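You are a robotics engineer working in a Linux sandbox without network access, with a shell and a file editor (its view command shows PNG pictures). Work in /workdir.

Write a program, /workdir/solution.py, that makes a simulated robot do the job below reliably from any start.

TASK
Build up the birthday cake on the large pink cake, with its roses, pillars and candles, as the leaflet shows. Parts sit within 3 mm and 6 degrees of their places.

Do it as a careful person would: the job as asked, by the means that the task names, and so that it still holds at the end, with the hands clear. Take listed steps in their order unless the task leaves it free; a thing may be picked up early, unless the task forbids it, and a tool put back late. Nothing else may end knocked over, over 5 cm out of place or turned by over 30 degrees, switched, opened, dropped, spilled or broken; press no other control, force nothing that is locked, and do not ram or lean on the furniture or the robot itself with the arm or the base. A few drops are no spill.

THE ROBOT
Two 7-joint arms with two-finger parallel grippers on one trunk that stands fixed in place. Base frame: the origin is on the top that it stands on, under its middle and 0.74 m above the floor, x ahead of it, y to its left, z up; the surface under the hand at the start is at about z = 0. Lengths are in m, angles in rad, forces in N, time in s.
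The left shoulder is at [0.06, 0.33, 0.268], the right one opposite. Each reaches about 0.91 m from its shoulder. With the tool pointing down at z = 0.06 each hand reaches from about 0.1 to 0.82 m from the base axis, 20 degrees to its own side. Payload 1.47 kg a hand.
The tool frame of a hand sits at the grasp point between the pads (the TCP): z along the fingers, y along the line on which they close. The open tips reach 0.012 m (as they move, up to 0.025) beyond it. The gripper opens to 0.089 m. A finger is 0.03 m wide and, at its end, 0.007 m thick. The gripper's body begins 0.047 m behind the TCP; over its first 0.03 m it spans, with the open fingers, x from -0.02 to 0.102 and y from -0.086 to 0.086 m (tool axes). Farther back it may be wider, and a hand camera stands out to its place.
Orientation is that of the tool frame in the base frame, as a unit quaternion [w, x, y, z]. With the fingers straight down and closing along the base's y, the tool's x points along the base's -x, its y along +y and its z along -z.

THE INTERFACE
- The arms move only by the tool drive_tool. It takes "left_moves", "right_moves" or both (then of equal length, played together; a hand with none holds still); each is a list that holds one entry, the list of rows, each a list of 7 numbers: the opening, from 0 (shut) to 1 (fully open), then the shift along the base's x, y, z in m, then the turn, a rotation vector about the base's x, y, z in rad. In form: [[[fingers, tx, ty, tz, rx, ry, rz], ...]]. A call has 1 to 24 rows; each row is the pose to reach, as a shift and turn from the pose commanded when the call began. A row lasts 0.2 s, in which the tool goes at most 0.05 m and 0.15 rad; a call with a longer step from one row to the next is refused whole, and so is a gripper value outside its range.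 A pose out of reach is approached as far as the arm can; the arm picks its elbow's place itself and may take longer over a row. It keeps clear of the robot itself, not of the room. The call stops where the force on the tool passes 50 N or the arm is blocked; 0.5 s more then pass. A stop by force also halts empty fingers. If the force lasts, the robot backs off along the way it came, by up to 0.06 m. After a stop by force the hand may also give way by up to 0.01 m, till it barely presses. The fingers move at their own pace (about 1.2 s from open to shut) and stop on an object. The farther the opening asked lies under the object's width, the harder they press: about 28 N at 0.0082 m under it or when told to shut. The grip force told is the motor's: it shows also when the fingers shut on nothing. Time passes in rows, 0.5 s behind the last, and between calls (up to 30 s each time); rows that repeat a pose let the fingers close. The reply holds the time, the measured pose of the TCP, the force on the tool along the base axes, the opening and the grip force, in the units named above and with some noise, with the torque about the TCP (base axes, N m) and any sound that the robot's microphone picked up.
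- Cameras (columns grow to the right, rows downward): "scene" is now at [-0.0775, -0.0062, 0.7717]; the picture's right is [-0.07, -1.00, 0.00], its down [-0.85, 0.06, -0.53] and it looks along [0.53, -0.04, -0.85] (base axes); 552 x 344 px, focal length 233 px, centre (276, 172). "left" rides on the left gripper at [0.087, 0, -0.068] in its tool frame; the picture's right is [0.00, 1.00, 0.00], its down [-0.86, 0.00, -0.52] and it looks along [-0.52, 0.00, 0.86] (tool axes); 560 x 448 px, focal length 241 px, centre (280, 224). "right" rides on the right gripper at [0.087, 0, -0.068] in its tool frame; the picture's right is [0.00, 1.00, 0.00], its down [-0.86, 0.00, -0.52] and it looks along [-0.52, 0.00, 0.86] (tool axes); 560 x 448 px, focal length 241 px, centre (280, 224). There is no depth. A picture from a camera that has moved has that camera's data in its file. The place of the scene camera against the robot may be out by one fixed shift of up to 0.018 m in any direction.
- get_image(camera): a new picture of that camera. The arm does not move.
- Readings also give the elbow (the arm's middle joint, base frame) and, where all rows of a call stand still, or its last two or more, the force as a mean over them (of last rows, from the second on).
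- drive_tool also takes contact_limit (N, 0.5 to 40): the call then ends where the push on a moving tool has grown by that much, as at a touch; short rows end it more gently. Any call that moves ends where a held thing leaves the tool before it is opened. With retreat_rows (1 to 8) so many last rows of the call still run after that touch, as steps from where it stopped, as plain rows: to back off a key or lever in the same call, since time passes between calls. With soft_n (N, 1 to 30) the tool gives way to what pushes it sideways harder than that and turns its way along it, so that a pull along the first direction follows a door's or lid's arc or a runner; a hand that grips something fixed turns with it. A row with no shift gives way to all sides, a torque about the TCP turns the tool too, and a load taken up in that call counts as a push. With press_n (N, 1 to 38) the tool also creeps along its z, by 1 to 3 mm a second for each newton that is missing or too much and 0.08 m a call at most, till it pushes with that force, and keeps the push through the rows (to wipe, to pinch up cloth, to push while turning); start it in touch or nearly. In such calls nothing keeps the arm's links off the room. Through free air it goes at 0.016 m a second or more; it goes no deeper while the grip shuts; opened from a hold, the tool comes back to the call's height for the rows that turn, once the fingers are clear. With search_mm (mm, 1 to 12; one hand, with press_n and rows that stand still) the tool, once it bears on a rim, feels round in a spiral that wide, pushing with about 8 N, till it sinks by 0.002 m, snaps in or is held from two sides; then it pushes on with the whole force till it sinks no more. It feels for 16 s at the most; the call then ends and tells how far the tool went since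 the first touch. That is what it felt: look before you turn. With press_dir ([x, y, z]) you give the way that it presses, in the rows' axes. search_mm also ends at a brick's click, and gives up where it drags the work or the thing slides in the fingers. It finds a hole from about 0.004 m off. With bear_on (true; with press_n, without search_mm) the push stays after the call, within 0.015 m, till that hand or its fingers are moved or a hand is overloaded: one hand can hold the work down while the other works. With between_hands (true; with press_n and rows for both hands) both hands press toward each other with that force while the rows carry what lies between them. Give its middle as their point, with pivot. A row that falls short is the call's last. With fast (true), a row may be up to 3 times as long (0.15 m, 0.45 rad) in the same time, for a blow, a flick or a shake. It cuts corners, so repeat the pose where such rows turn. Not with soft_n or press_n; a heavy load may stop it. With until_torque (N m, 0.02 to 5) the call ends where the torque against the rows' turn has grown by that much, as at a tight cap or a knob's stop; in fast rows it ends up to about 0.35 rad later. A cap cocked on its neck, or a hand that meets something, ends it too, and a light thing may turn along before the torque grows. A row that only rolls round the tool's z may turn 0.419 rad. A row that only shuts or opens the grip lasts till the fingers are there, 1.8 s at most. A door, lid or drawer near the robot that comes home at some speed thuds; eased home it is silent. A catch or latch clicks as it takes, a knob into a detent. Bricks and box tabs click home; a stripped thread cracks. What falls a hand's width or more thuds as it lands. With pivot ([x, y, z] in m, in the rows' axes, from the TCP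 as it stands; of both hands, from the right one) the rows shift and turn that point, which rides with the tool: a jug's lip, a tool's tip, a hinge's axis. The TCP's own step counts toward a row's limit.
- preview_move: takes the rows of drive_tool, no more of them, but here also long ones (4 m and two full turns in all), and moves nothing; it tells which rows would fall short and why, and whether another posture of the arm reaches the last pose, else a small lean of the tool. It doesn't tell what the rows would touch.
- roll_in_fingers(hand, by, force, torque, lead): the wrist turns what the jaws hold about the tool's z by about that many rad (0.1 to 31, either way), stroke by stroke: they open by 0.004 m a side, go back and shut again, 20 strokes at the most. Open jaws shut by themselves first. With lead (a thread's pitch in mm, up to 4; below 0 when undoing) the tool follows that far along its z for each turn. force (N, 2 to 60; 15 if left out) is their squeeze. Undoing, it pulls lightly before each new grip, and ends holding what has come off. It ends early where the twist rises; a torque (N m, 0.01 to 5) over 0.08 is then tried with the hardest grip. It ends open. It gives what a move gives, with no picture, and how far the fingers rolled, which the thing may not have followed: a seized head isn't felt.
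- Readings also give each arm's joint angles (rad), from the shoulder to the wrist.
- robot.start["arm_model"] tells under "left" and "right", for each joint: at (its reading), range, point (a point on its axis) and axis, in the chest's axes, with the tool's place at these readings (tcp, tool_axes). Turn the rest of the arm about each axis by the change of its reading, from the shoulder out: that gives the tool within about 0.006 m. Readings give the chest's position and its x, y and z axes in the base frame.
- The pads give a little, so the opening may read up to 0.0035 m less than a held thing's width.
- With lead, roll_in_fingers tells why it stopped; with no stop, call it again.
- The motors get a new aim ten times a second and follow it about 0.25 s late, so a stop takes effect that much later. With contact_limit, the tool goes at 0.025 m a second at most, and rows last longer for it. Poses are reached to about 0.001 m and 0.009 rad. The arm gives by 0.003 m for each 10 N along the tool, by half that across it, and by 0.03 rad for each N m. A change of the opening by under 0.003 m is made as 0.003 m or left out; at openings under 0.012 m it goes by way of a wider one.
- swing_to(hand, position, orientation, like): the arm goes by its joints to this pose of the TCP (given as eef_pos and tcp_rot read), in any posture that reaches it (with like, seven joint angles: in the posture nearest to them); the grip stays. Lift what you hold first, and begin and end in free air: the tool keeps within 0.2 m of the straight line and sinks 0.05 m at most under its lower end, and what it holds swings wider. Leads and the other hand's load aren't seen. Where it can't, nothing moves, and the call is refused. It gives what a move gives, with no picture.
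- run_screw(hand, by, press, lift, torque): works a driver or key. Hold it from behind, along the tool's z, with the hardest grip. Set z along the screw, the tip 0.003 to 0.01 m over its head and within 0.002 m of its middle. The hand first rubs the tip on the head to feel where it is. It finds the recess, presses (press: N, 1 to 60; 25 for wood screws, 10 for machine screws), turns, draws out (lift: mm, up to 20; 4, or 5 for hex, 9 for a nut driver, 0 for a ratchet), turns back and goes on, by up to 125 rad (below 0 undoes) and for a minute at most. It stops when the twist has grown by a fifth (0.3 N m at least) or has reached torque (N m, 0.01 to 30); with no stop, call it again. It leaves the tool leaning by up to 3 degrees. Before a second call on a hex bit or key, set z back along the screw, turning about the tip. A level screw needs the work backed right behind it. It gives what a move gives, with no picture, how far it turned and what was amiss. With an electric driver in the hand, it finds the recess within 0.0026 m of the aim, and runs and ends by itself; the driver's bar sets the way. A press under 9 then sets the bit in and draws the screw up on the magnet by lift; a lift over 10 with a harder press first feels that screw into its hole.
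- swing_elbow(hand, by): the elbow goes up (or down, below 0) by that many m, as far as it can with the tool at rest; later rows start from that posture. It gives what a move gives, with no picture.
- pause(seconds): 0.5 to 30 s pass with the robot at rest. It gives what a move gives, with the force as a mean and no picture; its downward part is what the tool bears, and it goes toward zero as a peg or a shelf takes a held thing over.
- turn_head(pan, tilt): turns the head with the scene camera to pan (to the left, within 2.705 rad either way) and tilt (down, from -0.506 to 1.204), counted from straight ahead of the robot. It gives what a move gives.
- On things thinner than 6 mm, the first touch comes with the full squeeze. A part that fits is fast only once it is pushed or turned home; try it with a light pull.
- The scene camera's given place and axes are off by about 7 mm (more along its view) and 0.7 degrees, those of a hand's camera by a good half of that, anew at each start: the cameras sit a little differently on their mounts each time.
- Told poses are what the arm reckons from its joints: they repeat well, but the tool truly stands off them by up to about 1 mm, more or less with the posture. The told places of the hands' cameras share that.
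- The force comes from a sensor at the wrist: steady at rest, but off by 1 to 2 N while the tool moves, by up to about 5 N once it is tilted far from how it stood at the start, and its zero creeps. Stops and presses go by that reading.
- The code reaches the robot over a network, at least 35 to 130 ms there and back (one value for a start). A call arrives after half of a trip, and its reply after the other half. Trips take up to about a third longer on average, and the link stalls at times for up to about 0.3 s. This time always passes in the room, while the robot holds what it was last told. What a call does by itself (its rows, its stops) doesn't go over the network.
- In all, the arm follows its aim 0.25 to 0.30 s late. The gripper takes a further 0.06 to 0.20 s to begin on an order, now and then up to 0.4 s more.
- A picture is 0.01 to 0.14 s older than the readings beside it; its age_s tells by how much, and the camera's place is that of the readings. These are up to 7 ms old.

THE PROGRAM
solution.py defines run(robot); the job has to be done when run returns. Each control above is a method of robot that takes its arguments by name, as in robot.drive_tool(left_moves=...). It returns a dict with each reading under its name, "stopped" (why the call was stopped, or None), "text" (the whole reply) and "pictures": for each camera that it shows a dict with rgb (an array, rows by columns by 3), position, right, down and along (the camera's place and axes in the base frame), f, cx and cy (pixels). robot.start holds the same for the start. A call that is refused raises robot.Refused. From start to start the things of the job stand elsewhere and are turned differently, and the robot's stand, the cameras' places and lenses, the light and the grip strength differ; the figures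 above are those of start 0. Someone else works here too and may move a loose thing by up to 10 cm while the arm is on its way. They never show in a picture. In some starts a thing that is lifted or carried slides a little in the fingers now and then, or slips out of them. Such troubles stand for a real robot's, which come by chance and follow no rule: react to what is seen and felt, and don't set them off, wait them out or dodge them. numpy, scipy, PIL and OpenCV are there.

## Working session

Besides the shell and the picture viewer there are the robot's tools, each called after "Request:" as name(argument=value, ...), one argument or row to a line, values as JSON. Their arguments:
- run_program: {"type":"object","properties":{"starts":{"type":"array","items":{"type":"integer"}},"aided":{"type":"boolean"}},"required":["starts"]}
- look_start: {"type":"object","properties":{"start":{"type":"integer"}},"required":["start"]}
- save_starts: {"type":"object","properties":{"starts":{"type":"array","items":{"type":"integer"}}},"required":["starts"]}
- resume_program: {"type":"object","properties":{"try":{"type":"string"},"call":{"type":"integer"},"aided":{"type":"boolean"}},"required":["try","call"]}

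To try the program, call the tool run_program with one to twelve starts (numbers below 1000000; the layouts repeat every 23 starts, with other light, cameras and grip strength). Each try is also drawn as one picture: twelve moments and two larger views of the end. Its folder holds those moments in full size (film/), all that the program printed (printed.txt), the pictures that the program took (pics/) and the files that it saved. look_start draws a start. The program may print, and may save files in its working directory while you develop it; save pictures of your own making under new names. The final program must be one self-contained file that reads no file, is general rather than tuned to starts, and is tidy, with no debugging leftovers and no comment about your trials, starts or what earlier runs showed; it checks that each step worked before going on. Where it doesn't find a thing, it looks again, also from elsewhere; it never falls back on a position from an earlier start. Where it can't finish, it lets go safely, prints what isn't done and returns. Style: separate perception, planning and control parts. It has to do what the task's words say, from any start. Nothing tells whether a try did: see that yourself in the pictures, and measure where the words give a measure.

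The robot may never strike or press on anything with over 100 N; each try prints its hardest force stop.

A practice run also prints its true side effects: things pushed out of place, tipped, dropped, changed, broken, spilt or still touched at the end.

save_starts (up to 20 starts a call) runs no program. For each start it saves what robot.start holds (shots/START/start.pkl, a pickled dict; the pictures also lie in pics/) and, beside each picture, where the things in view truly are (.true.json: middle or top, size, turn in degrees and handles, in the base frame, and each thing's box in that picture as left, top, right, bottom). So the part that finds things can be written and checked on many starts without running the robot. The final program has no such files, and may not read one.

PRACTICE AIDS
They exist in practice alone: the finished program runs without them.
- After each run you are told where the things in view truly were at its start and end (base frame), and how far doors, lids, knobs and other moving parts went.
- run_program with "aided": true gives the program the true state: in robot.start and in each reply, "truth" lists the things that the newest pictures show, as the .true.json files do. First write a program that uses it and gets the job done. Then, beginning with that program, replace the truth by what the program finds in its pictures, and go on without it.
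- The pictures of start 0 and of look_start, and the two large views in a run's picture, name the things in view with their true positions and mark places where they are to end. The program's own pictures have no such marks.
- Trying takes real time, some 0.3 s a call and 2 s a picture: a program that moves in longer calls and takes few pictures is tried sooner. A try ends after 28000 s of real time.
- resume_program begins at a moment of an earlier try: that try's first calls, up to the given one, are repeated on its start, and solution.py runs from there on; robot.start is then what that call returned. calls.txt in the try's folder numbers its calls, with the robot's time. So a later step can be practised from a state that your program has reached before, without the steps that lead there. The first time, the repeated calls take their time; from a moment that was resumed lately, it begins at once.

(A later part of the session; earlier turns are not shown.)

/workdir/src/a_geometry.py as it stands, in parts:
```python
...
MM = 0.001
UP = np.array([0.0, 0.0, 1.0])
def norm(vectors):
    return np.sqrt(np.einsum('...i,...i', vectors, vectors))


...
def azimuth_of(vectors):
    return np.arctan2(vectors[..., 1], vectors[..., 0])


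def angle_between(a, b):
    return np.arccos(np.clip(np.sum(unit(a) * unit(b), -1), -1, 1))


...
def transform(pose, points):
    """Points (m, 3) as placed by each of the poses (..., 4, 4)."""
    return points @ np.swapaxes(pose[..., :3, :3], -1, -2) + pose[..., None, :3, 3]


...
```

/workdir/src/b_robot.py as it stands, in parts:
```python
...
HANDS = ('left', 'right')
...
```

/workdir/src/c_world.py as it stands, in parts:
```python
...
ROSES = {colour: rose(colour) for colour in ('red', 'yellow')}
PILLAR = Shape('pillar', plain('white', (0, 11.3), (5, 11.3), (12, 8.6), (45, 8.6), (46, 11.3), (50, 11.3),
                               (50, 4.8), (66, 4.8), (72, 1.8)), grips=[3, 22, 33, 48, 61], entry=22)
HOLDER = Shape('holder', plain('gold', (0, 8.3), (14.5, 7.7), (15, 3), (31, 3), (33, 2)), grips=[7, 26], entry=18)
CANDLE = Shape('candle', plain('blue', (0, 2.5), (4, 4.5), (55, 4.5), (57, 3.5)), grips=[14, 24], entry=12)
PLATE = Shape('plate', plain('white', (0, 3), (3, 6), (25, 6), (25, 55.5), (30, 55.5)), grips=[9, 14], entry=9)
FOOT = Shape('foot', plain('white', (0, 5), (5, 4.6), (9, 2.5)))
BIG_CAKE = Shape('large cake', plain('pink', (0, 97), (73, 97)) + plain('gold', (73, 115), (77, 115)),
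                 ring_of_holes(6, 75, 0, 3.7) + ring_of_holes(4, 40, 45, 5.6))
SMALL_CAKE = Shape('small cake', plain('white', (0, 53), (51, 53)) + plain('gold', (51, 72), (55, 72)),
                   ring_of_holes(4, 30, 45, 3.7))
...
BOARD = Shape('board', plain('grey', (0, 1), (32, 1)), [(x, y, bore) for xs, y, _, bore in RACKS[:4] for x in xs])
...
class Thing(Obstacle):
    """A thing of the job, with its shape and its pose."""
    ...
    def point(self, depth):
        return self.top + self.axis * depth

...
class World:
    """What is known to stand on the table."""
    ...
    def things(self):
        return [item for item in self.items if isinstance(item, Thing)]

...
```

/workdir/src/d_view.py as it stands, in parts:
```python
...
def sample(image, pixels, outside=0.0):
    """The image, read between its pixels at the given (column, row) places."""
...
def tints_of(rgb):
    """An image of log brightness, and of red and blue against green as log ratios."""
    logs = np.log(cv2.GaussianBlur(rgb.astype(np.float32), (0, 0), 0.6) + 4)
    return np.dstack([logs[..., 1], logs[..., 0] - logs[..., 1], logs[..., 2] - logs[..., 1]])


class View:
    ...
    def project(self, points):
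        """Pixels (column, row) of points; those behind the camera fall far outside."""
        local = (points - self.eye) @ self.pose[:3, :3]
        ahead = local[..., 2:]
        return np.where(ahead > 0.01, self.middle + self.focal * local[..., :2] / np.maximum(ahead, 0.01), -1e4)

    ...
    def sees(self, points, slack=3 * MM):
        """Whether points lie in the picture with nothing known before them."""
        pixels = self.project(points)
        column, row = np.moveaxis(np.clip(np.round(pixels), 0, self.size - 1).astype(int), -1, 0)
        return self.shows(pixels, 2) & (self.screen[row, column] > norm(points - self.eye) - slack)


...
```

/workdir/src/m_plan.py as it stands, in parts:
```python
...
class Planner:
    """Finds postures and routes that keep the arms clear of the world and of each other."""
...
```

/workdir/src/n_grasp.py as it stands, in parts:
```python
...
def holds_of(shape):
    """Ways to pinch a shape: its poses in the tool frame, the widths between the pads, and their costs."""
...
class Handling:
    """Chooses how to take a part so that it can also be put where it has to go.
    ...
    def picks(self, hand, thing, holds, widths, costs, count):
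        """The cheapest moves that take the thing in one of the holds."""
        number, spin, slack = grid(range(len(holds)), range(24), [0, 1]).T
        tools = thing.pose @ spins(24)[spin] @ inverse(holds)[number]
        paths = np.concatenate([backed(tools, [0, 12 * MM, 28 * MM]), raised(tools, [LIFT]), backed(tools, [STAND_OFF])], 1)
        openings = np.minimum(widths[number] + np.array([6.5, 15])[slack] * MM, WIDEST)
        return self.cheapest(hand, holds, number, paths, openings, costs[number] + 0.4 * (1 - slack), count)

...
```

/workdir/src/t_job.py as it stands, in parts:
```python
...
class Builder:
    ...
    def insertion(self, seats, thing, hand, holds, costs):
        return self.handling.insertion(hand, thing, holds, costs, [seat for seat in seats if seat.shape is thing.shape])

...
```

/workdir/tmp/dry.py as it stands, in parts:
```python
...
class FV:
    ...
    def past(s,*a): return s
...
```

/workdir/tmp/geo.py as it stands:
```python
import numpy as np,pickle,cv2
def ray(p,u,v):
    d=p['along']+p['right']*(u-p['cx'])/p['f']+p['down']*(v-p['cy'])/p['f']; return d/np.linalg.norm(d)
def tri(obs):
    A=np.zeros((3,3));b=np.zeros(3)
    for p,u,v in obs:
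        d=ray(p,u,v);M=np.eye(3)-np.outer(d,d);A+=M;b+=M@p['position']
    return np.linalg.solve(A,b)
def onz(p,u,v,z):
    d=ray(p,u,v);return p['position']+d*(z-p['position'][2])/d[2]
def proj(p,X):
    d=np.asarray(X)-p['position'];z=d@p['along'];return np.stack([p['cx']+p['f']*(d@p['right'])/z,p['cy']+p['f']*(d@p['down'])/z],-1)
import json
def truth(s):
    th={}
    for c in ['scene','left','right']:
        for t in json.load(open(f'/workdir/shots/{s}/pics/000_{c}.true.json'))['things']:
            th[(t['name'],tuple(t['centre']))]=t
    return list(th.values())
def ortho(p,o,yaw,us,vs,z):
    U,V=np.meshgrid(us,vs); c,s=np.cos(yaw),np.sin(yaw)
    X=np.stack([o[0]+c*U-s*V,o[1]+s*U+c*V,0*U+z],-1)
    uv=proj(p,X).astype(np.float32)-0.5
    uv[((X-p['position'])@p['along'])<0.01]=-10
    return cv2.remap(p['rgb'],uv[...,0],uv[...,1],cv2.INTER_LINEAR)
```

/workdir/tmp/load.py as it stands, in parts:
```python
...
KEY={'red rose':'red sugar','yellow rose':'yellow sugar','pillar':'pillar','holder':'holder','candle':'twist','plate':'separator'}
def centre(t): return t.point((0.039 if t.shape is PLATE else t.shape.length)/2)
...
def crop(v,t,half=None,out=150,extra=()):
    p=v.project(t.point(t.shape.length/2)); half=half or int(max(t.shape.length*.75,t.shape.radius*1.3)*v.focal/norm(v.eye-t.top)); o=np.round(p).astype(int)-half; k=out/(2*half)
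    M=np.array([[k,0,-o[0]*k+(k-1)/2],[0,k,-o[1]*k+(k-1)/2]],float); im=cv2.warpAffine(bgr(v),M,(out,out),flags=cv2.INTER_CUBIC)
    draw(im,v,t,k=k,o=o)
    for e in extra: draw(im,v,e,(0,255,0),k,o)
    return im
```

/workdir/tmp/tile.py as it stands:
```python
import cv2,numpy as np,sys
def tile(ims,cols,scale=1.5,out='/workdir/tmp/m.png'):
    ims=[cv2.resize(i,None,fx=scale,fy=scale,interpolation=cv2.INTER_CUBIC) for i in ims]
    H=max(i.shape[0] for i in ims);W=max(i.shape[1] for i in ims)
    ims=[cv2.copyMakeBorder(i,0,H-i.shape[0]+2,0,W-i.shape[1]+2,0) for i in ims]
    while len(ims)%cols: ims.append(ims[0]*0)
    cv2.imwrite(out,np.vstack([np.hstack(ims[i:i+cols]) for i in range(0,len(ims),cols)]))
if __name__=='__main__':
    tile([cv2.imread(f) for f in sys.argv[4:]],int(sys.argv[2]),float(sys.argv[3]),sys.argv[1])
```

```bash
cd /workdir && cat >> tmp/load.py <<'E'
_dev=open('/workdir/tmp/dev.py').read()
SHAPES={s.name:s for s in (PLATE,*ROSES.values(),CANDLE,PILLAR,HOLDER,BIG_CAKE,SMALL_CAKE,FOOT,BOARD)}
class Upk(pickle.Unpickler):
    def persistent_load(s,p): return SHAPES[p[1]] if p[0]=='shape' else globals()[p[1]] if p[0]=='class' else None
def upk(p): return Upk(open(p,'rb')).load()
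def vw(run,n,pose=None):
    v=upk(f'/workdir/runs/{run}/view{n}.pkl'); v.tints=tints_of(v.rgb)-(v.cast if v.cast is not None else 0)
    if pose is not None: v.pose=pose
    return v
def views_of(run): return sorted(int(p.split('view')[1][:-4]) for p in glob.glob(f'/workdir/runs/{run}/view*.pkl'))
E
cat > tmp/t20.py <<'E'
exec(open('/workdir/tmp/load.py').read())
run='013_start3'
for n in views_of(run):
    if n<280: continue
    v=upk(f'/workdir/runs/{run}/view{n}.pkl')
    c=[t for t in v.truth if 'large' in t['name']]; r=[t['centre'][2] for t in v.truth if 'rose' in t['name']]; p=[(t['centre'],t['tilt']) for t in v.truth if 'pillar' in t['name'] and t['centre'][2]>.08]
    print(n,[(t['centre'],t['size'],t['tilt']) for t in c],r,p)
E
OMP_NUM_THREADS=1 python3 tmp/t20.py | awk 'NR%3==0' | cut -c1-200
```

```text
286 [([0.463, -0.032, 0.049], [0.23, 0.23, 0.077], 0)] [0.086, 0.086, 0.086, 0.086, 0.086, 0.086] []
305 [([0.463, -0.032, 0.049], [0.23, 0.23, 0.077], 0)] [0.086, 0.086, 0.086, 0.086, 0.086, 0.086] [([0.503, -0.03, 0.143], 1)]
319 [([0.463, -0.032, 0.049], [0.23, 0.23, 0.077], 0)] [0.086, 0.086, 0.086, 0.086, 0.086, 0.086] [([0.502, -0.031, 0.101], 0)]
329 [([0.463, -0.032, 0.049], [0.23, 0.23, 0.077], 0)] [0.086, 0.086, 0.086, 0.086, 0.086, 0.086] [([0.502, -0.031, 0.101], 0)]
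339 [([0.463, -0.032, 0.049], [0.23, 0.23, 0.077], 0)] [0.086, 0.086, 0.086, 0.086, 0.086, 0.086] [([0.502, -0.031, 0.101], 0)]
348 [([0.463, -0.032, 0.049], [0.23, 0.23, 0.077], 0)] [0.086, 0.086, 0.086, 0.086, 0.086, 0.086] [([0.502, -0.031, 0.101], 0)]
357 [([0.463, -0.032, 0.049], [0.23, 0.23, 0.077], 0)] [0.086, 0.086, 0.086, 0.086, 0.086, 0.086] [([0.502, -0.031, 0.101], 0)]
367 [([0.463, -0.032, 0.049], [0.23, 0.23, 0.077], 0)] [0.086, 0.086, 0.086, 0.086, 0.086] [([0.502, -0.031, 0.101], 0)]
377 [([0.463, -0.032, 0.049], [0.23, 0.23, 0.077], 0)] [0.086, 0.086, 0.086, 0.086, 0.086] [([0.502, -0.031, 0.101], 0)]
386 [([0.463, -0.032, 0.049], [0.23, 0.23, 0.077], 0)] [0.086, 0.086, 0.086, 0.086, 0.086, 0.086] [([0.502, -0.031, 0.101], 0)]
395 [([0.463, -0.032, 0.049], [0.23, 0.23, 0.077], 0)] [0.086, 0.086, 0.086, 0.086, 0.086, 0.086] [([0.502, -0.031, 0.101], 0)]
404 [([0.463, -0.032, 0.049], [0.23, 0.23, 0.077], 0)] [0.086, 0.086, 0.086, 0.086, 0.086, 0.086] [([0.502, -0.031, 0.101], 0)]
413 [([0.463, -0.032, 0.049], [0.23, 0.23, 0.077], 0)] [0.086, 0.086, 0.086, 0.086, 0.086, 0.086] [([0.502, -0.031, 0.101], 0)]
422 [([0.463, -0.032, 0.049], [0.23, 0.23, 0.077], 0)] [0.086, 0.086, 0.086, 0.086, 0.086, 0.086] [([0.502, -0.031, 0.101], 0)]
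431 [([0.463, -0.032, 0.049], [0.23, 0.23, 0.077], 0)] [0.086, 0.086, 0.086, 0.086, 0.086, 0.086] [([0.502, -0.031, 0.101], 0)]
440 [([0.463, -0.032, 0.049], [0.23, 0.23, 0.077], 0)] [0.086, 0.086, 0.086, 0.086, 0.086, 0.086] [([0.502, -0.031, 0.101], 0)]
449 [([0.463, -0.032, 0.049], [0.23, 0.23, 0.077], 0)] [0.086, 0.086, 0.086, 0.086, 0.086] [([0.502, -0.031, 0.101], 0)]
459 [([0.463, -0.032, 0.049], [0.23, 0.23, 0.077], 0)] [0.086, 0.086, 0.086, 0.086, 0.086, 0.086] [([0.502, -0.031, 0.101], 0)]
468 [([0.463, -0.032, 0.049], [0.23, 0.23, 0.077], 0)] [0.086, 0.086, 0.086, 0.086, 0.086, 0.086] [([0.502, -0.031, 0.101], 0)]
488 [([0.463, -0.031, 0.044], [0.23, 0.23, 0.077], 0)] [0.077, 0.077, 0.077, 0.077, 0.077, 0.077] [([0.501, -0.036, 0.146], 9), ([0.504, -0.028, 0.094], 7)]
498 [([0.463, -0.032, 0.045], [0.23, 0.23, 0.077], 0)] [0.079, 0.079, 0.079, 0.079, 0.079, 0.079] [([0.502, -0.041, 0.147], 14), ([0.503, -0.03, 0.094], 2)]
507 [([0.463, -0.031, 0.044], [0.23, 0.23, 0.077], 1)] [0.076, 0.076, 0.076, 0.076, 0.076, 0.076] [([0.508, -0.04, 0.144], 5), ([0.505, -0.028, 0.093], 7)]
516 [([0.463, -0.031, 0.044], [0.23, 0.23, 0.077], 1)] [0.076, 0.076, 0.076, 0.076, 0.076, 0.076] [([0.507, -0.039, 0.143], 5), ([0.505, -0.027, 0.092], 8)]
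525 [([0.463, -0.031, 0.044], [0.23, 0.23, 0.077], 1)] [0.076, 0.076, 0.076, 0.076, 0.076, 0.076] [([0.508, -0.039, 0.143], 5), ([0.504, -0.028, 0.092], 7)]
535 [([0.462, -0.031, 0.044], [0.23, 0.23, 0.077], 0)] [0.076, 0.076, 0.076, 0.076, 0.076, 0.076] [([0.508, -0.038, 0.144], 5), ([0.502, -0.027, 0.093], 8)]
```

```bash
cd /workdir && grep -E '^   #(47[0-9]|48[0-9]|49[0-6]) ' runs/013_start3/log.txt | cut -c1-260 | sed 's/q=.*\]//' 
```

```text
   #470 swing_to rt=1071 cpu=0.3 t=703.4  right err=[ 0.  -0.5  0.8] d
   #471 swing_to rt=1073 cpu=0.1 t=705.8  left err=[-0.5 -0.5  0. ] d
   #472 swing_to rt=1076 cpu=0.0 t=707.6  left err=[-0.5  0.6 -0.2] d
   #473 pause rt=1077 cpu=0.0 t=708.7 seconds=0.5
   #474 get_image rt=1078 cpu=0.0 t=None camera=left {'taken': ''}
   #475 drive_tool rt=1079 cpu=0.2 t=710.3  left n=3 d=[  0.2  -5.  -32.9] p=[0.4137, -0.1484, 0.0641] F=[-0.3, -0.2, 0.3] w=0.0368 
   #476 drive_tool rt=1082 cpu=0.0 t=712.6 contact_limit=4.0 left n=8 d=[  0.6  -3.6 -21.8] p=[0.4144, -0.1527, 0.0417] F=[-0.29, 0.09, 0.17] w=0.0368 
   #477 drive_tool rt=1084 cpu=0.0 t=713.8  left n=1 d=[0. 0. 0.] p=[0.4145, -0.1527, 0.0419] F=[-0.4, 0.22, 0.48] w=0.0216 
   #478 drive_tool rt=1087 cpu=0.0 t=715.1 contact_limit=14.0 left n=3 d=[ 0.  0. 15.] p=[0.4145, -0.1521, 0.0565] F=[-0.2, 0.1, -0.1] w=0.0216 
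   #479 drive_tool rt=1088 cpu=0.0 t=716.4  left n=3 d=[-0.2  0.1 30.8] p=[0.4147, -0.1524, 0.0876] F=[-0.2, 0.1, 0.2] w=0.0216 
   #480 pause rt=1090 cpu=0.0 t=717.5 seconds=0.5
   #481 swing_to rt=1093 cpu=0.1 t=719.3  left err=[-0.1  0.4 -0.6] d
   #482 swing_to rt=1099 cpu=0.0 t=722.6  left err=[-0.8 -0.3  0.5] d
   #483 drive_tool rt=1104 cpu=0.0 t=724.1  left n=4 d=[  0.8   0.3 -25.5] p=[0.5188, -0.0165, 0.1733] F=[0.4, -1.8, 6.7] w=0.0211 
   #484 pause rt=1108 cpu=0.0 t=725.2 seconds=0.5
   #485 get_image rt=1110 cpu=0.0 t=None camera=left {'taken': ''}
   #486 swing_to rt=1116 cpu=0.2 t=727.6  right err=[0.  0.4 0.4] d
   #487 pause rt=1119 cpu=0.0 t=728.7 seconds=0.5
   #488 get_image rt=1120 cpu=0.0 t=None camera=right {'taken': ''}
   #489 drive_tool rt=1124 cpu=0.2 t=730.1  left n=2 d=[-1.2 -0.4 -2. ] p=[0.5184, -0.0172, 0.1716] F=[0.4, -1.9, 6.4] w=0.0211 
   #490 pause rt=1127 cpu=0.0 t=731.2 seconds=0.5
   #491 get_image rt=1128 cpu=0.0 t=None camera=left {'taken': ''}
   #492 swing_to rt=1131 cpu=0.1 t=732.4  right err=[0.6 0.3 0.7] d
   #493 pause rt=1133 cpu=0.0 t=733.5 seconds=0.5
   #494 get_image rt=1135 cpu=0.0 t=None camera=right {'taken': ''}
   #495 swing_to rt=1142 cpu=0.2 t=735.5  left err=[-0.4  0.  -0.1] d
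   #496 drive_tool rt=1146 cpu=0.0 t=737.0  left n=4 d=[  0.4  -0.  -24.9] p=[0.5081, -0.0123, 0.1731] F=[-0.1, -1.4, 4.4] w=0.0211 
```

```bash
cd /workdir && for s in 0 19 3 4; do echo == $s; grep -E '^\* (held|plan)' runs/013_start$s/log.txt | cut -c1-125 | head -22; done
```

```text
== 0
* plan red rose l b0 t0 w36 c0.3 > l b0 t0 w30 c1.4
* held at [0.531 0.001 0.125] err [ 0.5 -0.3  0.2] tilt 3/1 fit 0.58 moved [ 0.1 -1.1  0.1] 3.1
* plan red rose r b0 t0 w36 c0.3 > r b0 t0 w30 c1.4
* held at [ 0.435 -0.089  0.125] err [0.1 0.2 0.3] tilt 4/1 fit 0.53 moved [ 1.1 -0.4  0. ] 3.6
* held at [ 0.436 -0.089  0.126] err [0.5 0.3 0.4] tilt 1/3 fit 0.56 moved [-0.1  0.3 -0.1] 1.0
* plan red rose r b0 t0 w36 c0.5 > r b0 t0 w30 c1.7
* held at [0.406 0.038 0.126] err [ 0.6 -0.3  0.8] tilt 1/0 fit 0.52 moved [ 0.6 -0.7 -0. ] 1.5
* plan yellow rose r b-20 t20 w36 c0.6 > r b-20 t20 w30 c1.9
* held at [ 0.507 -0.068  0.127] err [-1.2  3.2  2.2] tilt 28/0 fit 0.51 moved [ 3.  -4.1 -0. ] 28.0
* held at [ 0.51  -0.075  0.125] err [-0.4 -0.5  0.5] tilt 26/28 fit 0.44 moved [-1.2  3.4 -2. ] 26.2
* held at [ 0.505 -0.067  0.127] err [-2.7  3.1  1.9] tilt 32/6 fit 0.47 moved [ 3.1 -3.8 -0.9] 32.0
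* held at [ 0.506 -0.066  0.127] err [0.1 0.3 1.1] tilt 37/35 fit 0.52 moved [-0.6 -5.5 -2.2] 37.0
* held at [ 0.509 -0.07   0.126] err [ 1.1  1.2 -0.4] tilt 12/8 fit 0.51 moved [ 0.3 -2.5 -0.7] 11.6
* held at [ 0.507 -0.069  0.126] err [0.3 3.9 0.5] tilt 10/17 fit 0.48 moved [ 0.9 -1.4  0.1] 10.5
* held at [ 0.509 -0.072  0.126] err [1.4 3.1 0. ] tilt 5/24 fit 0.40 moved [0.2 0.4 0.8] 5.0
* held at [ 0.509 -0.07   0.124] err [ 1.1  3.9 -0.8] tilt 4/21 fit 0.48 moved [ 0.5 -0.5 -0.9] 4.2
* held at [ 0.508 -0.071  0.126] err [1.5 2.7 0.2] tilt 4/24 fit 0.40 moved [-1.1  0.7  0.5] 3.6
* held at [ 0.511 -0.071  0.129] err [-0.3  2.1  3.3] tilt 11/22 fit 0.46 moved [-1.2 -0.2  2.6] 11.2
== 19
* plan red rose r b-90 t0 w36 c2.0 > r b-90 t90 w30 c4.9
* held at [0.561 0.119 0.127] err [-0.2 -1.9  0.8] tilt 3/0 fit 0.58 moved [ 0.5 -1.9  1. ] 2.8
* plan yellow rose r b-50 t50 w36 c1.7 > r b-50 t50 w30 c2.9
* held at [0.564 0.193 0.127] err [-0.7 -1.7  1. ] tilt 17/16 fit 0.57 moved [-0.7 -4.3  0.6] 16.9
* held at [0.565 0.195 0.124] err [-0.5  0.1 -0.4] tilt 2/2 fit 0.52 moved [ 0.1  0.7 -1.9] 2.0
* plan red rose l b0 t0 w36 c0.3 > l b0 t0 w30 c1.4
* held at [0.499 0.234 0.126] err [-0.6 -0.7  0.5] tilt 2/1 fit 0.58 moved [-0.8 -1.   0.4] 2.4
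* plan yellow rose r b-10 t10 w36 c0.9 > r b-10 t10 w30 c1.8
* held at [0.494 0.084 0.125] err [-0.4 -0.7  0.4] tilt 2/0 fit 0.37 moved [-0.6 -1.1  0.2] 2.4
* plan red rose l b10 t10 w36 c0.6 > l b10 t10 w30 c1.5
* held at [0.43  0.123 0.126] err [ 0.1 -0.3  0.8] tilt 2/0 fit 0.55 moved [-0.3 -2.   0.2] 1.5
* plan yellow rose l b0 t0 w36 c0.5 > l b0 t0 w30 c1.4
* held at [0.439 0.195 0.129] err [ 5.6 -3.5  3.1] tilt 57/0 fit 0.45 moved [-7.9  4.1 -5.3] 56.7
== 3
* plan red rose l b0 t0 w36 c0.3 > l b0 t0 w30 c1.4
* held at [ 0.535 -0.013  0.125] err [ 0.3 -0.9  0.4] tilt 2/0 fit 0.58 moved [-0.4 -1.2  0.1] 2.2
* plan red rose r b0 t0 w36 c0.3 > r b0 t0 w30 c1.4
* held at [ 0.442 -0.103  0.126] err [-0.6  0.1  1.4] tilt 5/0 fit 0.50 moved [-0.7  1.9  0.6] 5.6
* held at [ 0.445 -0.103  0.126] err [-0.2  0.7  0.6] tilt 5/6 fit 0.47 moved [ 0.  -0.8 -0.4] 5.4
* held at [ 0.443 -0.105  0.126] err [-0.5 -0.3  0.7] tilt 6/2 fit 0.52 moved [ 0.   0.7 -0. ] 6.0
* held at [ 0.444 -0.103  0.126] err [-0.7  0.3  1. ] tilt 4/6 fit 0.47 moved [ 0.2 -0.4  0.3] 4.1
* plan red rose r b0 t0 w36 c0.5 > r b0 t0 w30 c1.6
* held at [0.411 0.022 0.125] err [0.1 0.4 0.1] tilt 0/0 fit 0.53 moved [ 0.6  0.5 -0.2] 0.3
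* plan yellow rose r b0 t0 w36 c0.3 > r b0 t0 w30 c1.4
* held at [ 0.516 -0.087  0.124] err [ 0.3 -0.7 -0.3] tilt 5/0 fit 0.26 moved [ 0.1 -3.  -0.8] 5.1
* held at [ 0.516 -0.085  0.125] err [ 0.3 -1.2 -0.6] tilt 0/5 fit 0.30 moved [-0.1 -0.4 -0.2] 0.2
* plan yellow rose r b-20 t20 w36 c0.6 > r b-20 t20 w30 c1.8
* held at [0.482 0.04  0.127] err [ 0.3 -0.8  0.8] tilt 1/0 fit 0.44 moved [ 0.2 -0.2  0.4] 1.4
* plan yellow rose r b0 t0 w36 c0.5 > r b0 t0 w30 c1.5
* held at [ 0.392 -0.051  0.125] err [-0.   0.8  0.7] tilt 2/0 fit 0.43 moved [ 0.6  1.2 -0. ] 1.8
* plan pillar r b-60 t32 w24 c4.0 > r b-60 t60 w32 c4.7
* held at [ 0.503 -0.031  0.143] err [ 0.2 -0.6  0.5] tilt 1/1 fit 0.23 moved [-0.3  0.3  1. ] 0.7
* plan pillar l b80 t9 w38 c3.4 > l b80 t80 w32 c3.7
* held at [ 0.502 -0.041  0.147] err [-0.3  0.4 -0.1] tilt 16/14 fit 0.13 moved [-1.4  1.7 -0.1] 15.4
== 4
* plan yellow rose r b-130 t50 w21 c1.5 > None
* plan yellow rose l b-90 t0 w36 c1.9 > l b-90 t90 w30 c4.6
* held at [0.49  0.12  0.125] err [-0.8  0.2  0.4] tilt 1/1 fit 0.44 moved [ 0.6  1.  -0.4] 1.3
* plan yellow rose l b90 t0 w36 c1.0 > None
* plan red rose r b20 t20 w36 c0.7 > r b20 t20 w30 c2.0
* held at [0.489 0.195 0.125] err [ 0.3  0.2 -0.1] tilt 0/0 fit 0.58 moved [ 0.3 -0.2 -0.2] 0.5
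* plan red rose l b0 t0 w36 c0.3 > l b0 t0 w30 c1.4
* held at [0.426 0.082 0.124] err [ 0.3  0.3 -0.6] tilt 2/0 fit 0.56 moved [ 0.4  0.7 -0.4] 1.3
* plan yellow rose l b0 t0 w36 c0.3 > l b0 t0 w30 c1.4
* held at [0.425 0.232 0.126] err [-0.   0.1  0.5] tilt 2/0 fit 0.45 moved [ 1.  -0.2 -0.2] 2.0
* plan red rose l b-20 t20 w36 c1.0 > l b-20 t20 w30 c2.2
* held at [0.359 0.195 0.125] err [-0.4  0.1  0.5] tilt 2/0 fit 0.52 moved [-1.2  0.7  0.4] 1.6
* plan yellow rose l b-90 t0 w36 c1.2 > None
* plan yellow rose l b-90 t0 w36 c1.0 > None
* plan yellow rose l b-90 t0 w36 c0.8 > None
* plan yellow rose l b-90 t0 w36 c1.1 > None
* plan yellow rose l b-90 t22 w21 c0.6 > None
* plan yellow rose l b-90 t0 w36 c0.7 > None
* plan yellow rose l b80 t10 w27 c3.2 > l b80 t80 w30 c4.2
```

```bash
cd /workdir && cat > tmp/t21.py <<'E'
exec(open('/workdir/tmp/load.py').read())
rows=[]
for a in sys.argv[1:]:
    run,n=a.split(':'); d=upk(f'/workdir/runs/{run}/held{n}.pkl'); row=[]
    for k,p in d['views']:
        v=vw(run,k,p); t=Thing(d['shape'],d['prior']); half=int(max(t.shape.length*.95,t.shape.radius*1.3)*v.focal/norm(v.eye-t.top))
        row.append(crop(v,t,half,300,[Thing(d['shape'],d['pose'])]))
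    rows.append(np.hstack(row))
if len(rows)%2: rows.append(rows[0]*0)
cv2.imwrite('/workdir/tmp/m.png',np.vstack([np.hstack(rows[i:i+2]) for i in range(0,len(rows),2)]))
E
ls runs/013_start19/held* runs/013_start3/held* | xargs -n1 basename | tr '\n' ' '; OMP_NUM_THREADS=1 python3 tmp/t21.py 013_start0:192 013_start0:112 013_start19:$(ls runs/013_start19/held* | sed 's/.*held//;s/.pkl//' | sort -n | tail -1) 013_start3:305 013_start3:203 013_start0:75
```

```text
held118.pkl held127.pkl held164.pkl held203.pkl held239.pkl held275.pkl held81.pkl held109.pkl held115.pkl held121.pkl held127.pkl held164.pkl held197.pkl held203.pkl held238.pkl held273.pkl held309.pkl held501.pkl held74.pkl Traceback (most recent call last):
  File "/workdir/tmp/t21.py", line 4, in <module>
    run,n=a.split(':'); d=upk(f'/workdir/runs/{run}/held{n}.pkl'); row=[]
                          ~~~^^^^^^^^^^^^^^^^^^^^^^^^^^^^^^^^^^^^
  File "<string>", line 65, in upk
FileNotFoundError: [Errno 2] No such file or directory: '/workdir/runs/013_start3/held305.pkl'
```

```bash
cd /workdir && OMP_NUM_THREADS=1 python3 tmp/t21.py 013_start0:192 013_start0:112 013_start19:275 013_start3:309 013_start3:197 013_start0:75
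```

```text
(no output)
```

View /workdir/tmp/m.png

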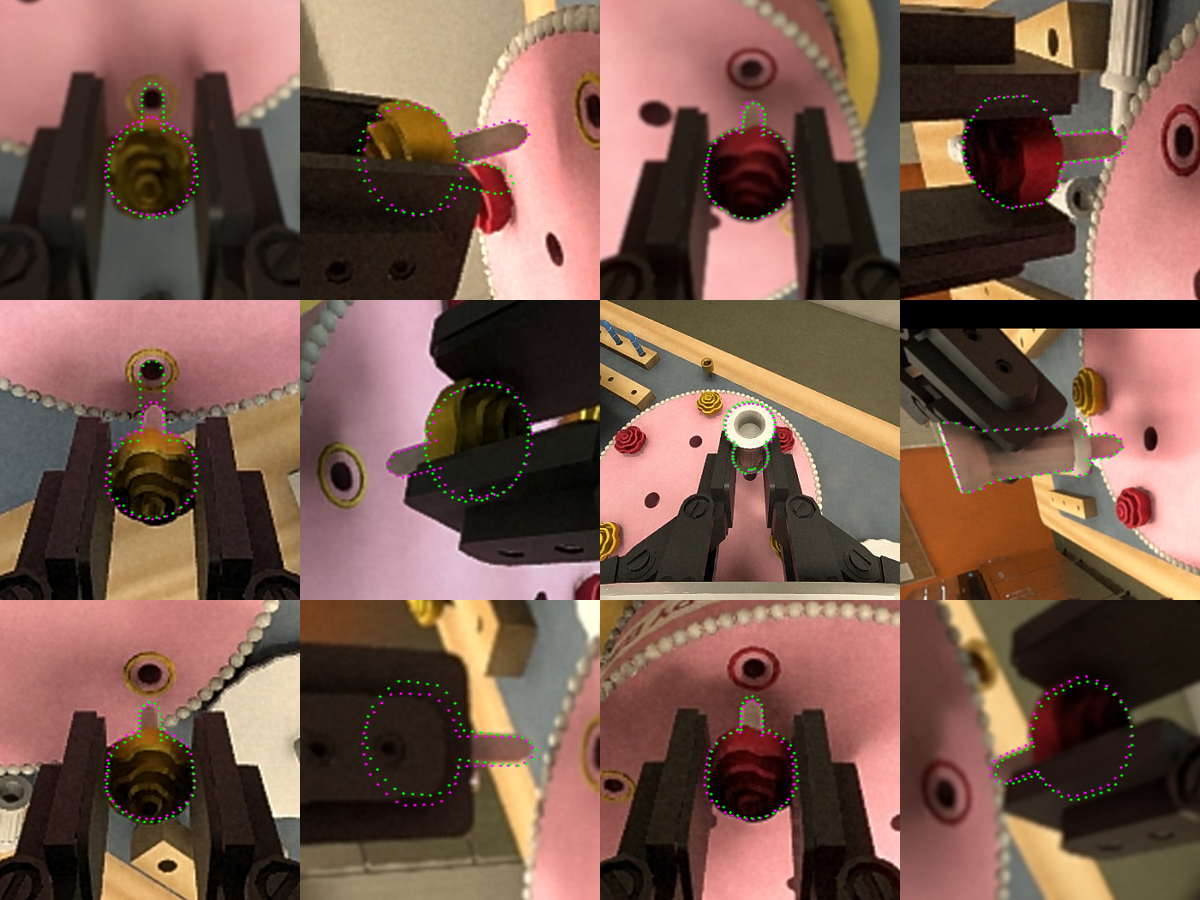

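```bash
cd /workdir && cat > tmp/t22.py <<'E'
exec(open('/workdir/tmp/load.py').read())
def cases():
    for p in sorted(glob.glob('/workdir/runs/01[3-9]_start*/held*.pkl')):
        run=p.split('/')[-2]; d=upk(p); V=[vw(run,k,q) for k,q in d['views']]
        T=[x for x in V[-1].truth if KEY[d['shape'].name] in x['name']]; t=Thing(d['shape'],d['prior'])
        if not T: continue
        x=min(T,key=lambda x:norm(centre(t)-x['centre']))
        yield run+':'+p.split('held')[1][:-4],d,V,x
if __name__=='__main__':
  for name,d,V,x in cases():
    t=Thing(d['shape'],d['prior']); e=(centre(t)-x['centre'])*1000
    if x['tilt']>2: continue
    out=[]
    for v in V:
        v=v.past([s for i in d['items'] for s in i.solids])
        P=t.top+np.outer(np.linspace(.62,.9,6)*t.shape.length if t.shape is not PILLAR else np.linspace(.2,.9,12)*.072,t.axis)
        ok=v.sees(P,6*MM)&((angle_between(v.eye-t.top,t.axis)<2.2))
        H=t.point(.008)[None]
        if ok.any(): out.append(np.round(np.median(sample(v.tints,v.project(P[ok])),0),2))
    v=V[0]; k=v.screen if hasattr(v,'screen') else None
    tool=v.tool; F=transform(tool,np.array([[.015,.0143,0],[.015,-.0143,0]]))
    print(name,d['shape'].name,np.round(e,1),x['tilt'],*out,'head',np.round(sample(v.tints,v.project(t.point(.008)[None]))[0],2),'finger',np.round(sample(v.tints,v.project(F))[0],2))
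E
OMP_NUM_THREADS=1 python3 tmp/t22.py
```

```text
013_start0:112 red rose [0.2 0.4 0.2] 1 [ 4.36  0.37 -0.12] head [2.28 1.58 0.14] finger [ 3.53  0.14 -0.25]
013_start0:157 red rose [-0.  -0.1  0.8] 0 [ 4.38  0.26 -0.16] head [1.95 1.7  0.05] finger [ 3.58  0.35 -0.06]
013_start0:192 yellow rose [ 0.  -0.3  0. ] 0 [ 4.63  0.22 -0.19] head [ 3.16  0.44 -1.6 ] finger [ 3.65  0.24 -0.11]
013_start0:75 red rose [-0.4  0.2  0.1] 1 [ 3.55  0.84 -0.02] head [ 2.03  1.64 -0.13] finger [ 3.56  0.19 -0.16]
013_start19:127 yellow rose [-1.1 -0.9  1.4] 2 [ 4.25  0.33 -0.14] head [ 3.74  0.28 -1.63] finger [ 3.56  0.11 -0.24]
013_start19:164 red rose [-0.5 -0.   0.1] 1 [ 4.25  0.28 -0.18] head [1.8  1.37 0.16] finger [ 3.47  0.33 -0.19]
013_start19:203 yellow rose [ 0.2 -0.4  0.2] 0 [ 4.47  0.19 -0.16] head [ 3.36  0.38 -1.57] finger [ 3.45  0.33 -0.06]
013_start19:239 red rose [0.5 1.2 0.6] 0 [ 4.14  0.46 -0.13] [ 4.57  0.34 -0.1 ] head [1.78 1.45 0.03] finger [ 3.29  0.25 -0.12]
013_start19:275 yellow rose [0.2 0.3 0.1] 0 [ 4.38  0.29 -0.77] head [ 3.5   0.36 -1.63] finger [ 3.53  0.39 -0.04]
013_start19:81 red rose [-0.5 -0.9 -0.2] 0 [ 4.32  0.39 -0.09] head [4.06 0.93 0.05] finger [ 4.33  0.03 -0.07]
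013_start3:109 red rose [-0.  -0.   0.7] 0 [ 4.65  0.37 -0.09] head [ 2.27  1.24 -0.06] finger [ 3.38  0.39 -0.07]
013_start3:121 red rose [-0.1  1.   0.6] 2 [ 4.53  0.41 -0.07] head [1.7  1.56 0.11] finger [ 3.47  0.43 -0.03]
013_start3:164 red rose [-0.5 -0.   0.3] 0 [ 4.64  0.3  -0.15] head [2.72 1.13 0.05] finger [ 3.41  0.37 -0.08]
013_start3:197 yellow rose [0.2 0.6 0.5] 0 [ 4.54  0.35 -0.1 ] head [ 3.25  0.37 -1.67] finger [ 3.56  0.33 -0.05]
013_start3:238 yellow rose [ 0.5 -0.8  0.4] 0 [ 4.58  0.35 -0.12] head [ 3.37  0.33 -1.48] finger [ 3.56  0.16 -0.27]
013_start3:273 yellow rose [-0.3  0.   0.7] 0 [ 4.43  0.32 -0.14] head [ 4.3   0.35 -1.67] finger [ 3.65  0.35 -0.08]
013_start3:309 pillar [ 0.  -0.9 -0.5] 1 [ 4.69  0.25 -0.12] head [ 5.18  0.03 -0.1 ] finger [ 4.09  0.05 -0.09]
013_start3:74 red rose [ 0.5 -0.3  0.2] 0 [ 4.12  0.3  -0.13] head [1.86 1.68 0.03] finger [ 3.56  0.18 -0.29]
013_start4:165 red rose [0.  0.3 0.1] 0 [ 4.42  0.16 -0.16] [ 4.41  0.27 -0.15] head [3.64 1.01 0.05] finger [ 3.39  0.25 -0.12]
013_start4:202 red rose [-0.5 -0.1 -0.2] 0 [ 4.58  0.19 -0.19] head [2.25 1.57 0.11] finger [ 3.53  0.18 -0.12]
013_start4:236 yellow rose [-0.4  0.2  0.7] 0 [ 4.5   0.32 -0.16] head [ 3.36  0.37 -1.56] finger [ 3.51  0.34 -0.07]
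013_start4:270 red rose [ 0.4 -1.   0.1] 0 [ 4.66  0.39 -0.06] head [3.66 1.03 0.11] finger [ 3.94  0.19 -0.1 ]
013_start4:99 yellow rose [-1.7 -0.5  0.7] 1 [ 4.88  0.31 -0.11] head [ 5.2   0.19 -0.89] finger [ 4.33  0.06 -0.06]
```

```bash
cd /workdir && grep -v '^   #' runs/013_start4/log.txt | grep -A60 'yellow rose 1' | grep -v found | cut -c1-130 | head -48
```

```text
== STATE 281 yellow rose 1 t=428.0 rt=672
* plan yellow rose l b-90 t0 w36 c1.2 > None
* check at [0.48  0.309 0.021] err [-0.4  0.2 -0.1] tilt 90/90 286
== STATE 299 yellow rose 1 t=455.7 rt=705
* inspect yellow rose at [0.584 0.229 0.021] err [0.4 0.4 0.4] tilt 90/90
*   -> at [0.585 0.229 0.021] err [ 0.6  0.1 -0.1] tilt 90/90 [302, 305]
* plan yellow rose l b-90 t0 w36 c1.0 > None
* check at [0.584 0.229 0.021] err [ 0.5  0.2 -0.1] tilt 90/90 309
== STATE 322 yellow rose 1 t=485.4 rt=741
* inspect yellow rose at [0.584 0.23  0.022] err [-0.2  0.6  0.7] tilt 90/90
*   -> at [0.584 0.229 0.021] err [-0.2  0.1  0.3] tilt 90/90 [325, 328]
* plan yellow rose l b-90 t0 w36 c0.8 > None
* check at [0.584 0.229 0.021] err [-0.1  0.5 -0.1] tilt 90/90 332
== STATE 345 yellow rose 1 t=515.5 rt=785
* inspect yellow rose at [0.604 0.07  0.021] err [ 0.1  0.5 -0. ] tilt 90/90
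*   -> at [0.604 0.069 0.021] err [-0.1  0.2 -0.1] tilt 90/90 [348, 352]
* plan yellow rose l b-90 t0 w36 c1.1 > None
* check at [0.604 0.069 0.021] err [-0.   0.3 -0.1] tilt 90/90 356
== STATE 370 yellow rose 1 t=548.5 rt=834
* inspect yellow rose at [0.303 0.529 0.011] err [ 0.4 -0.4  0.3] tilt 90/90
*   -> at [0.307 0.541 0.014] err [ 4.3 11.8  2.6] tilt 112/90 [373, 376]
* plan yellow rose l b-90 t22 w21 c0.6 > None
* check at [0.307 0.541 0.014] err [ 4.3 11.8  2.6] tilt 112/90 380
!! TROUBLE Setback the fingers missed a yellow rose
== STATE 385 yellow rose 1 t=569.2 rt=863
* inspect yellow rose at [0.307 0.541 0.014] err [ 4.3 12.8  2.6] tilt 112/90
*   -> at [0.303 0.528 0.011] err [-0.1  0.1 -0.1] tilt 90/90 [388, 391]
* plan yellow rose l b-90 t0 w36 c0.7 > None
* check at [0.303 0.528 0.011] err [-0.1  0.1 -0.1] tilt 90/90 395
== STATE 410 yellow rose 1 t=603.9 rt=914
* inspect yellow rose at [0.604 0.07  0.021] err [ 0.2  0.6 -0. ] tilt 90/90
*   -> at [0.604 0.069 0.021] err [-0.   0.5 -0.1] tilt 90/90 [413, 416]
* plan yellow rose l b80 t10 w27 c3.2 > l b80 t80 w30 c4.2
* check at [0.604 0.069 0.021] err [-0.2  0.3 -0.1] tilt 90/90 420
!! TROUBLE NoWay no free way for an arm
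== STATE 432 yellow rose 1 t=634.6 rt=968
!! TROUBLE NoWay no free way for an arm
== STATE 435 yellow rose 1 t=637.4 rt=974
!! TROUBLE NoWay no free way for an arm
== STATE 438 yellow rose 1 t=640.1 rt=980
Traceback (most recent call last):
  File "solution.py", line 2250, in run
    try: b.build()
         ~~~~~~~^^
  File "solution.py", line 1969, in build
    self.complete(step)
    ~~~~~~~~~~~~~^^^^^^
  File "solution.py", line 1976, in complete
```

View /workdir/runs/013_start4/film.png

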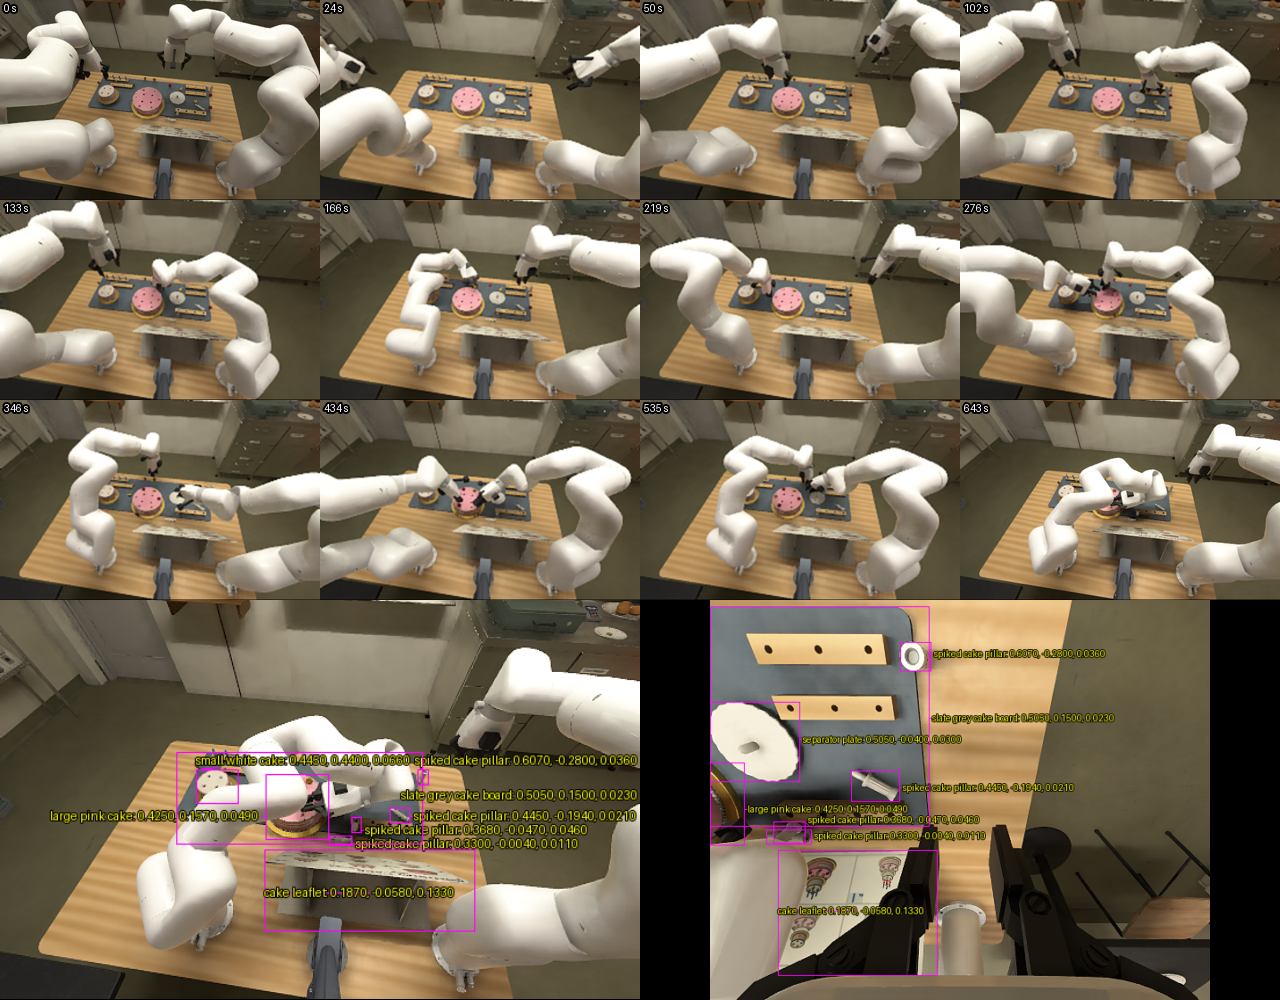

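```bash
cd /workdir && cat >> tmp/load.py <<'E'
def state(run,n):
    d=upk(f'/workdir/runs/{run}/state{n}.pkl'); w=World(); w.items[:]=d['items']; w.floor=0.0
    P=Planner(d['start'],w); return d,w,P,Handling(P)
def desc(m): return None if m is None else f'{m.hand[0]} {"E" if abs(m.hold[1,2])>.7 else "b"}{np.degrees(np.arctan2(m.hold[0,2],m.hold[2,2])):.0f} t{np.degrees(angle_between(m.tool[:3,2],-UP)):.0f} w{m.opening*1000:.0f} c{m.cost:.1f}'
E
cat > tmp/t23.py <<'E'
exec(open('/workdir/tmp/load.py').read())
for n in (299,345):
    d,w,P,H=state('013_start4',n); seats=[s for s in d['scout']['seats'][0] if not s.part]; placed=[s.part for s in d['scout']['seats'][0]]
    t=[t for t in w.things() if t.shape is seats[0].shape and t not in placed][0]
    holds,widths,costs=holds_of(t.shape); pit=np.round(np.degrees(np.arctan2(holds[:,0,2],holds[:,2,2])))
    print('seat',seats[0].mouth,'rose',t.middle,np.degrees(azimuth_of(t.axis)))
    for hand in HANDS:
        for p in range(-90,91,10):
            k=pit==p
            a=H.picks(hand,t,holds[k],widths[k],costs[k],99); b=H.insertion(hand,t,holds[k],costs[k],seats)
            print(hand[0],p,k.sum(),len(a),desc(a[0]) if a else None,'|',desc(b)) if (a or b) and abs(p)>=30 else 0
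E
OMP_NUM_THREADS=1 python3 tmp/t23.py
```

```text
seat [0.3603 0.1194 0.0868] rose [0.5915 0.228  0.0214] 168.86461918877393
l -90 12 8 l b-90 t0 w36 c0.7 | None
l -80 12 7 l b-80 t10 w36 c1.0 | None
l -70 12 5 l b-70 t20 w36 c1.1 | l b-70 t70 w30 c1.6
l -60 12 4 l b-60 t30 w36 c1.2 | l b-60 t60 w30 c1.5
l -50 12 0 None | l b-50 t50 w30 c1.4
l -40 9 0 None | l b-40 t40 w30 c1.5
l -30 9 0 None | l b-30 t30 w30 c1.4
l 30 9 0 None | l b30 t30 w30 c1.4
l 40 9 0 None | l b40 t40 w30 c1.5
l 50 12 0 None | l b50 t50 w30 c1.4
l 60 12 0 None | l b60 t60 w30 c1.5
l 70 12 0 None | l b70 t70 w30 c1.8
l 80 12 0 None | l b80 t80 w30 c2.2
r -70 12 0 None | r b-70 t70 w30 c1.7
r -60 12 0 None | r b-60 t60 w30 c1.6
r -50 12 0 None | r b-50 t50 w30 c1.7
r -40 9 0 None | r b-40 t40 w30 c1.7
r -30 9 0 None | r b-30 t30 w30 c1.6
r 30 9 0 None | r b30 t30 w30 c1.5
r 40 9 0 None | r b40 t40 w30 c1.5
r 50 12 0 None | r b50 t50 w30 c1.4
r 60 12 0 None | r b60 t60 w30 c1.5
r 70 12 0 None | r b70 t70 w30 c1.6
r 80 12 0 None | r b80 t80 w30 c1.9
seat [0.3603 0.1194 0.0868] rose [0.6106 0.0664 0.021 ] 154.12227572958344
l -90 12 8 l b-90 t0 w36 c1.0 | None
l -80 12 7 l b-80 t10 w36 c1.1 | None
l -70 12 2 l b-70 t20 w21 c1.6 | l b-70 t70 w30 c1.6
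l -60 12 0 None | l b-60 t60 w30 c1.5
l -50 12 0 None | l b-50 t50 w30 c1.4
l -40 9 0 None | l b-40 t40 w30 c1.5
l -30 9 0 None | l b-30 t30 w30 c1.4
l 30 9 0 None | l b30 t30 w30 c1.4
l 40 9 0 None | l b40 t40 w30 c1.5
l 50 12 0 None | l b50 t50 w30 c1.4
l 60 12 0 None | l b60 t60 w30 c1.5
l 70 12 0 None | l b70 t70 w30 c1.8
l 80 12 0 None | l b80 t80 w30 c2.2
r -90 12 1 r b-90 t15 w12 c2.8 | None
r -70 12 0 None | r b-70 t70 w30 c1.7
r -60 12 0 None | r b-60 t60 w30 c1.6
r -50 12 0 None | r b-50 t50 w30 c1.7
r -40 9 0 None | r b-40 t40 w30 c1.7
r -30 9 0 None | r b-30 t30 w30 c1.6
r 30 9 0 None | r b30 t30 w30 c1.5
r 40 9 0 None | r b40 t40 w30 c1.5
r 50 12 0 None | r b50 t50 w30 c1.4
r 60 12 0 None | r b60 t60 w30 c1.5
r 70 12 0 None | r b70 t70 w30 c1.6
r 80 12 0 None | r b80 t80 w30 c1.9
r 90 12 1 r b90 t15 w12 c3.4 | None
```

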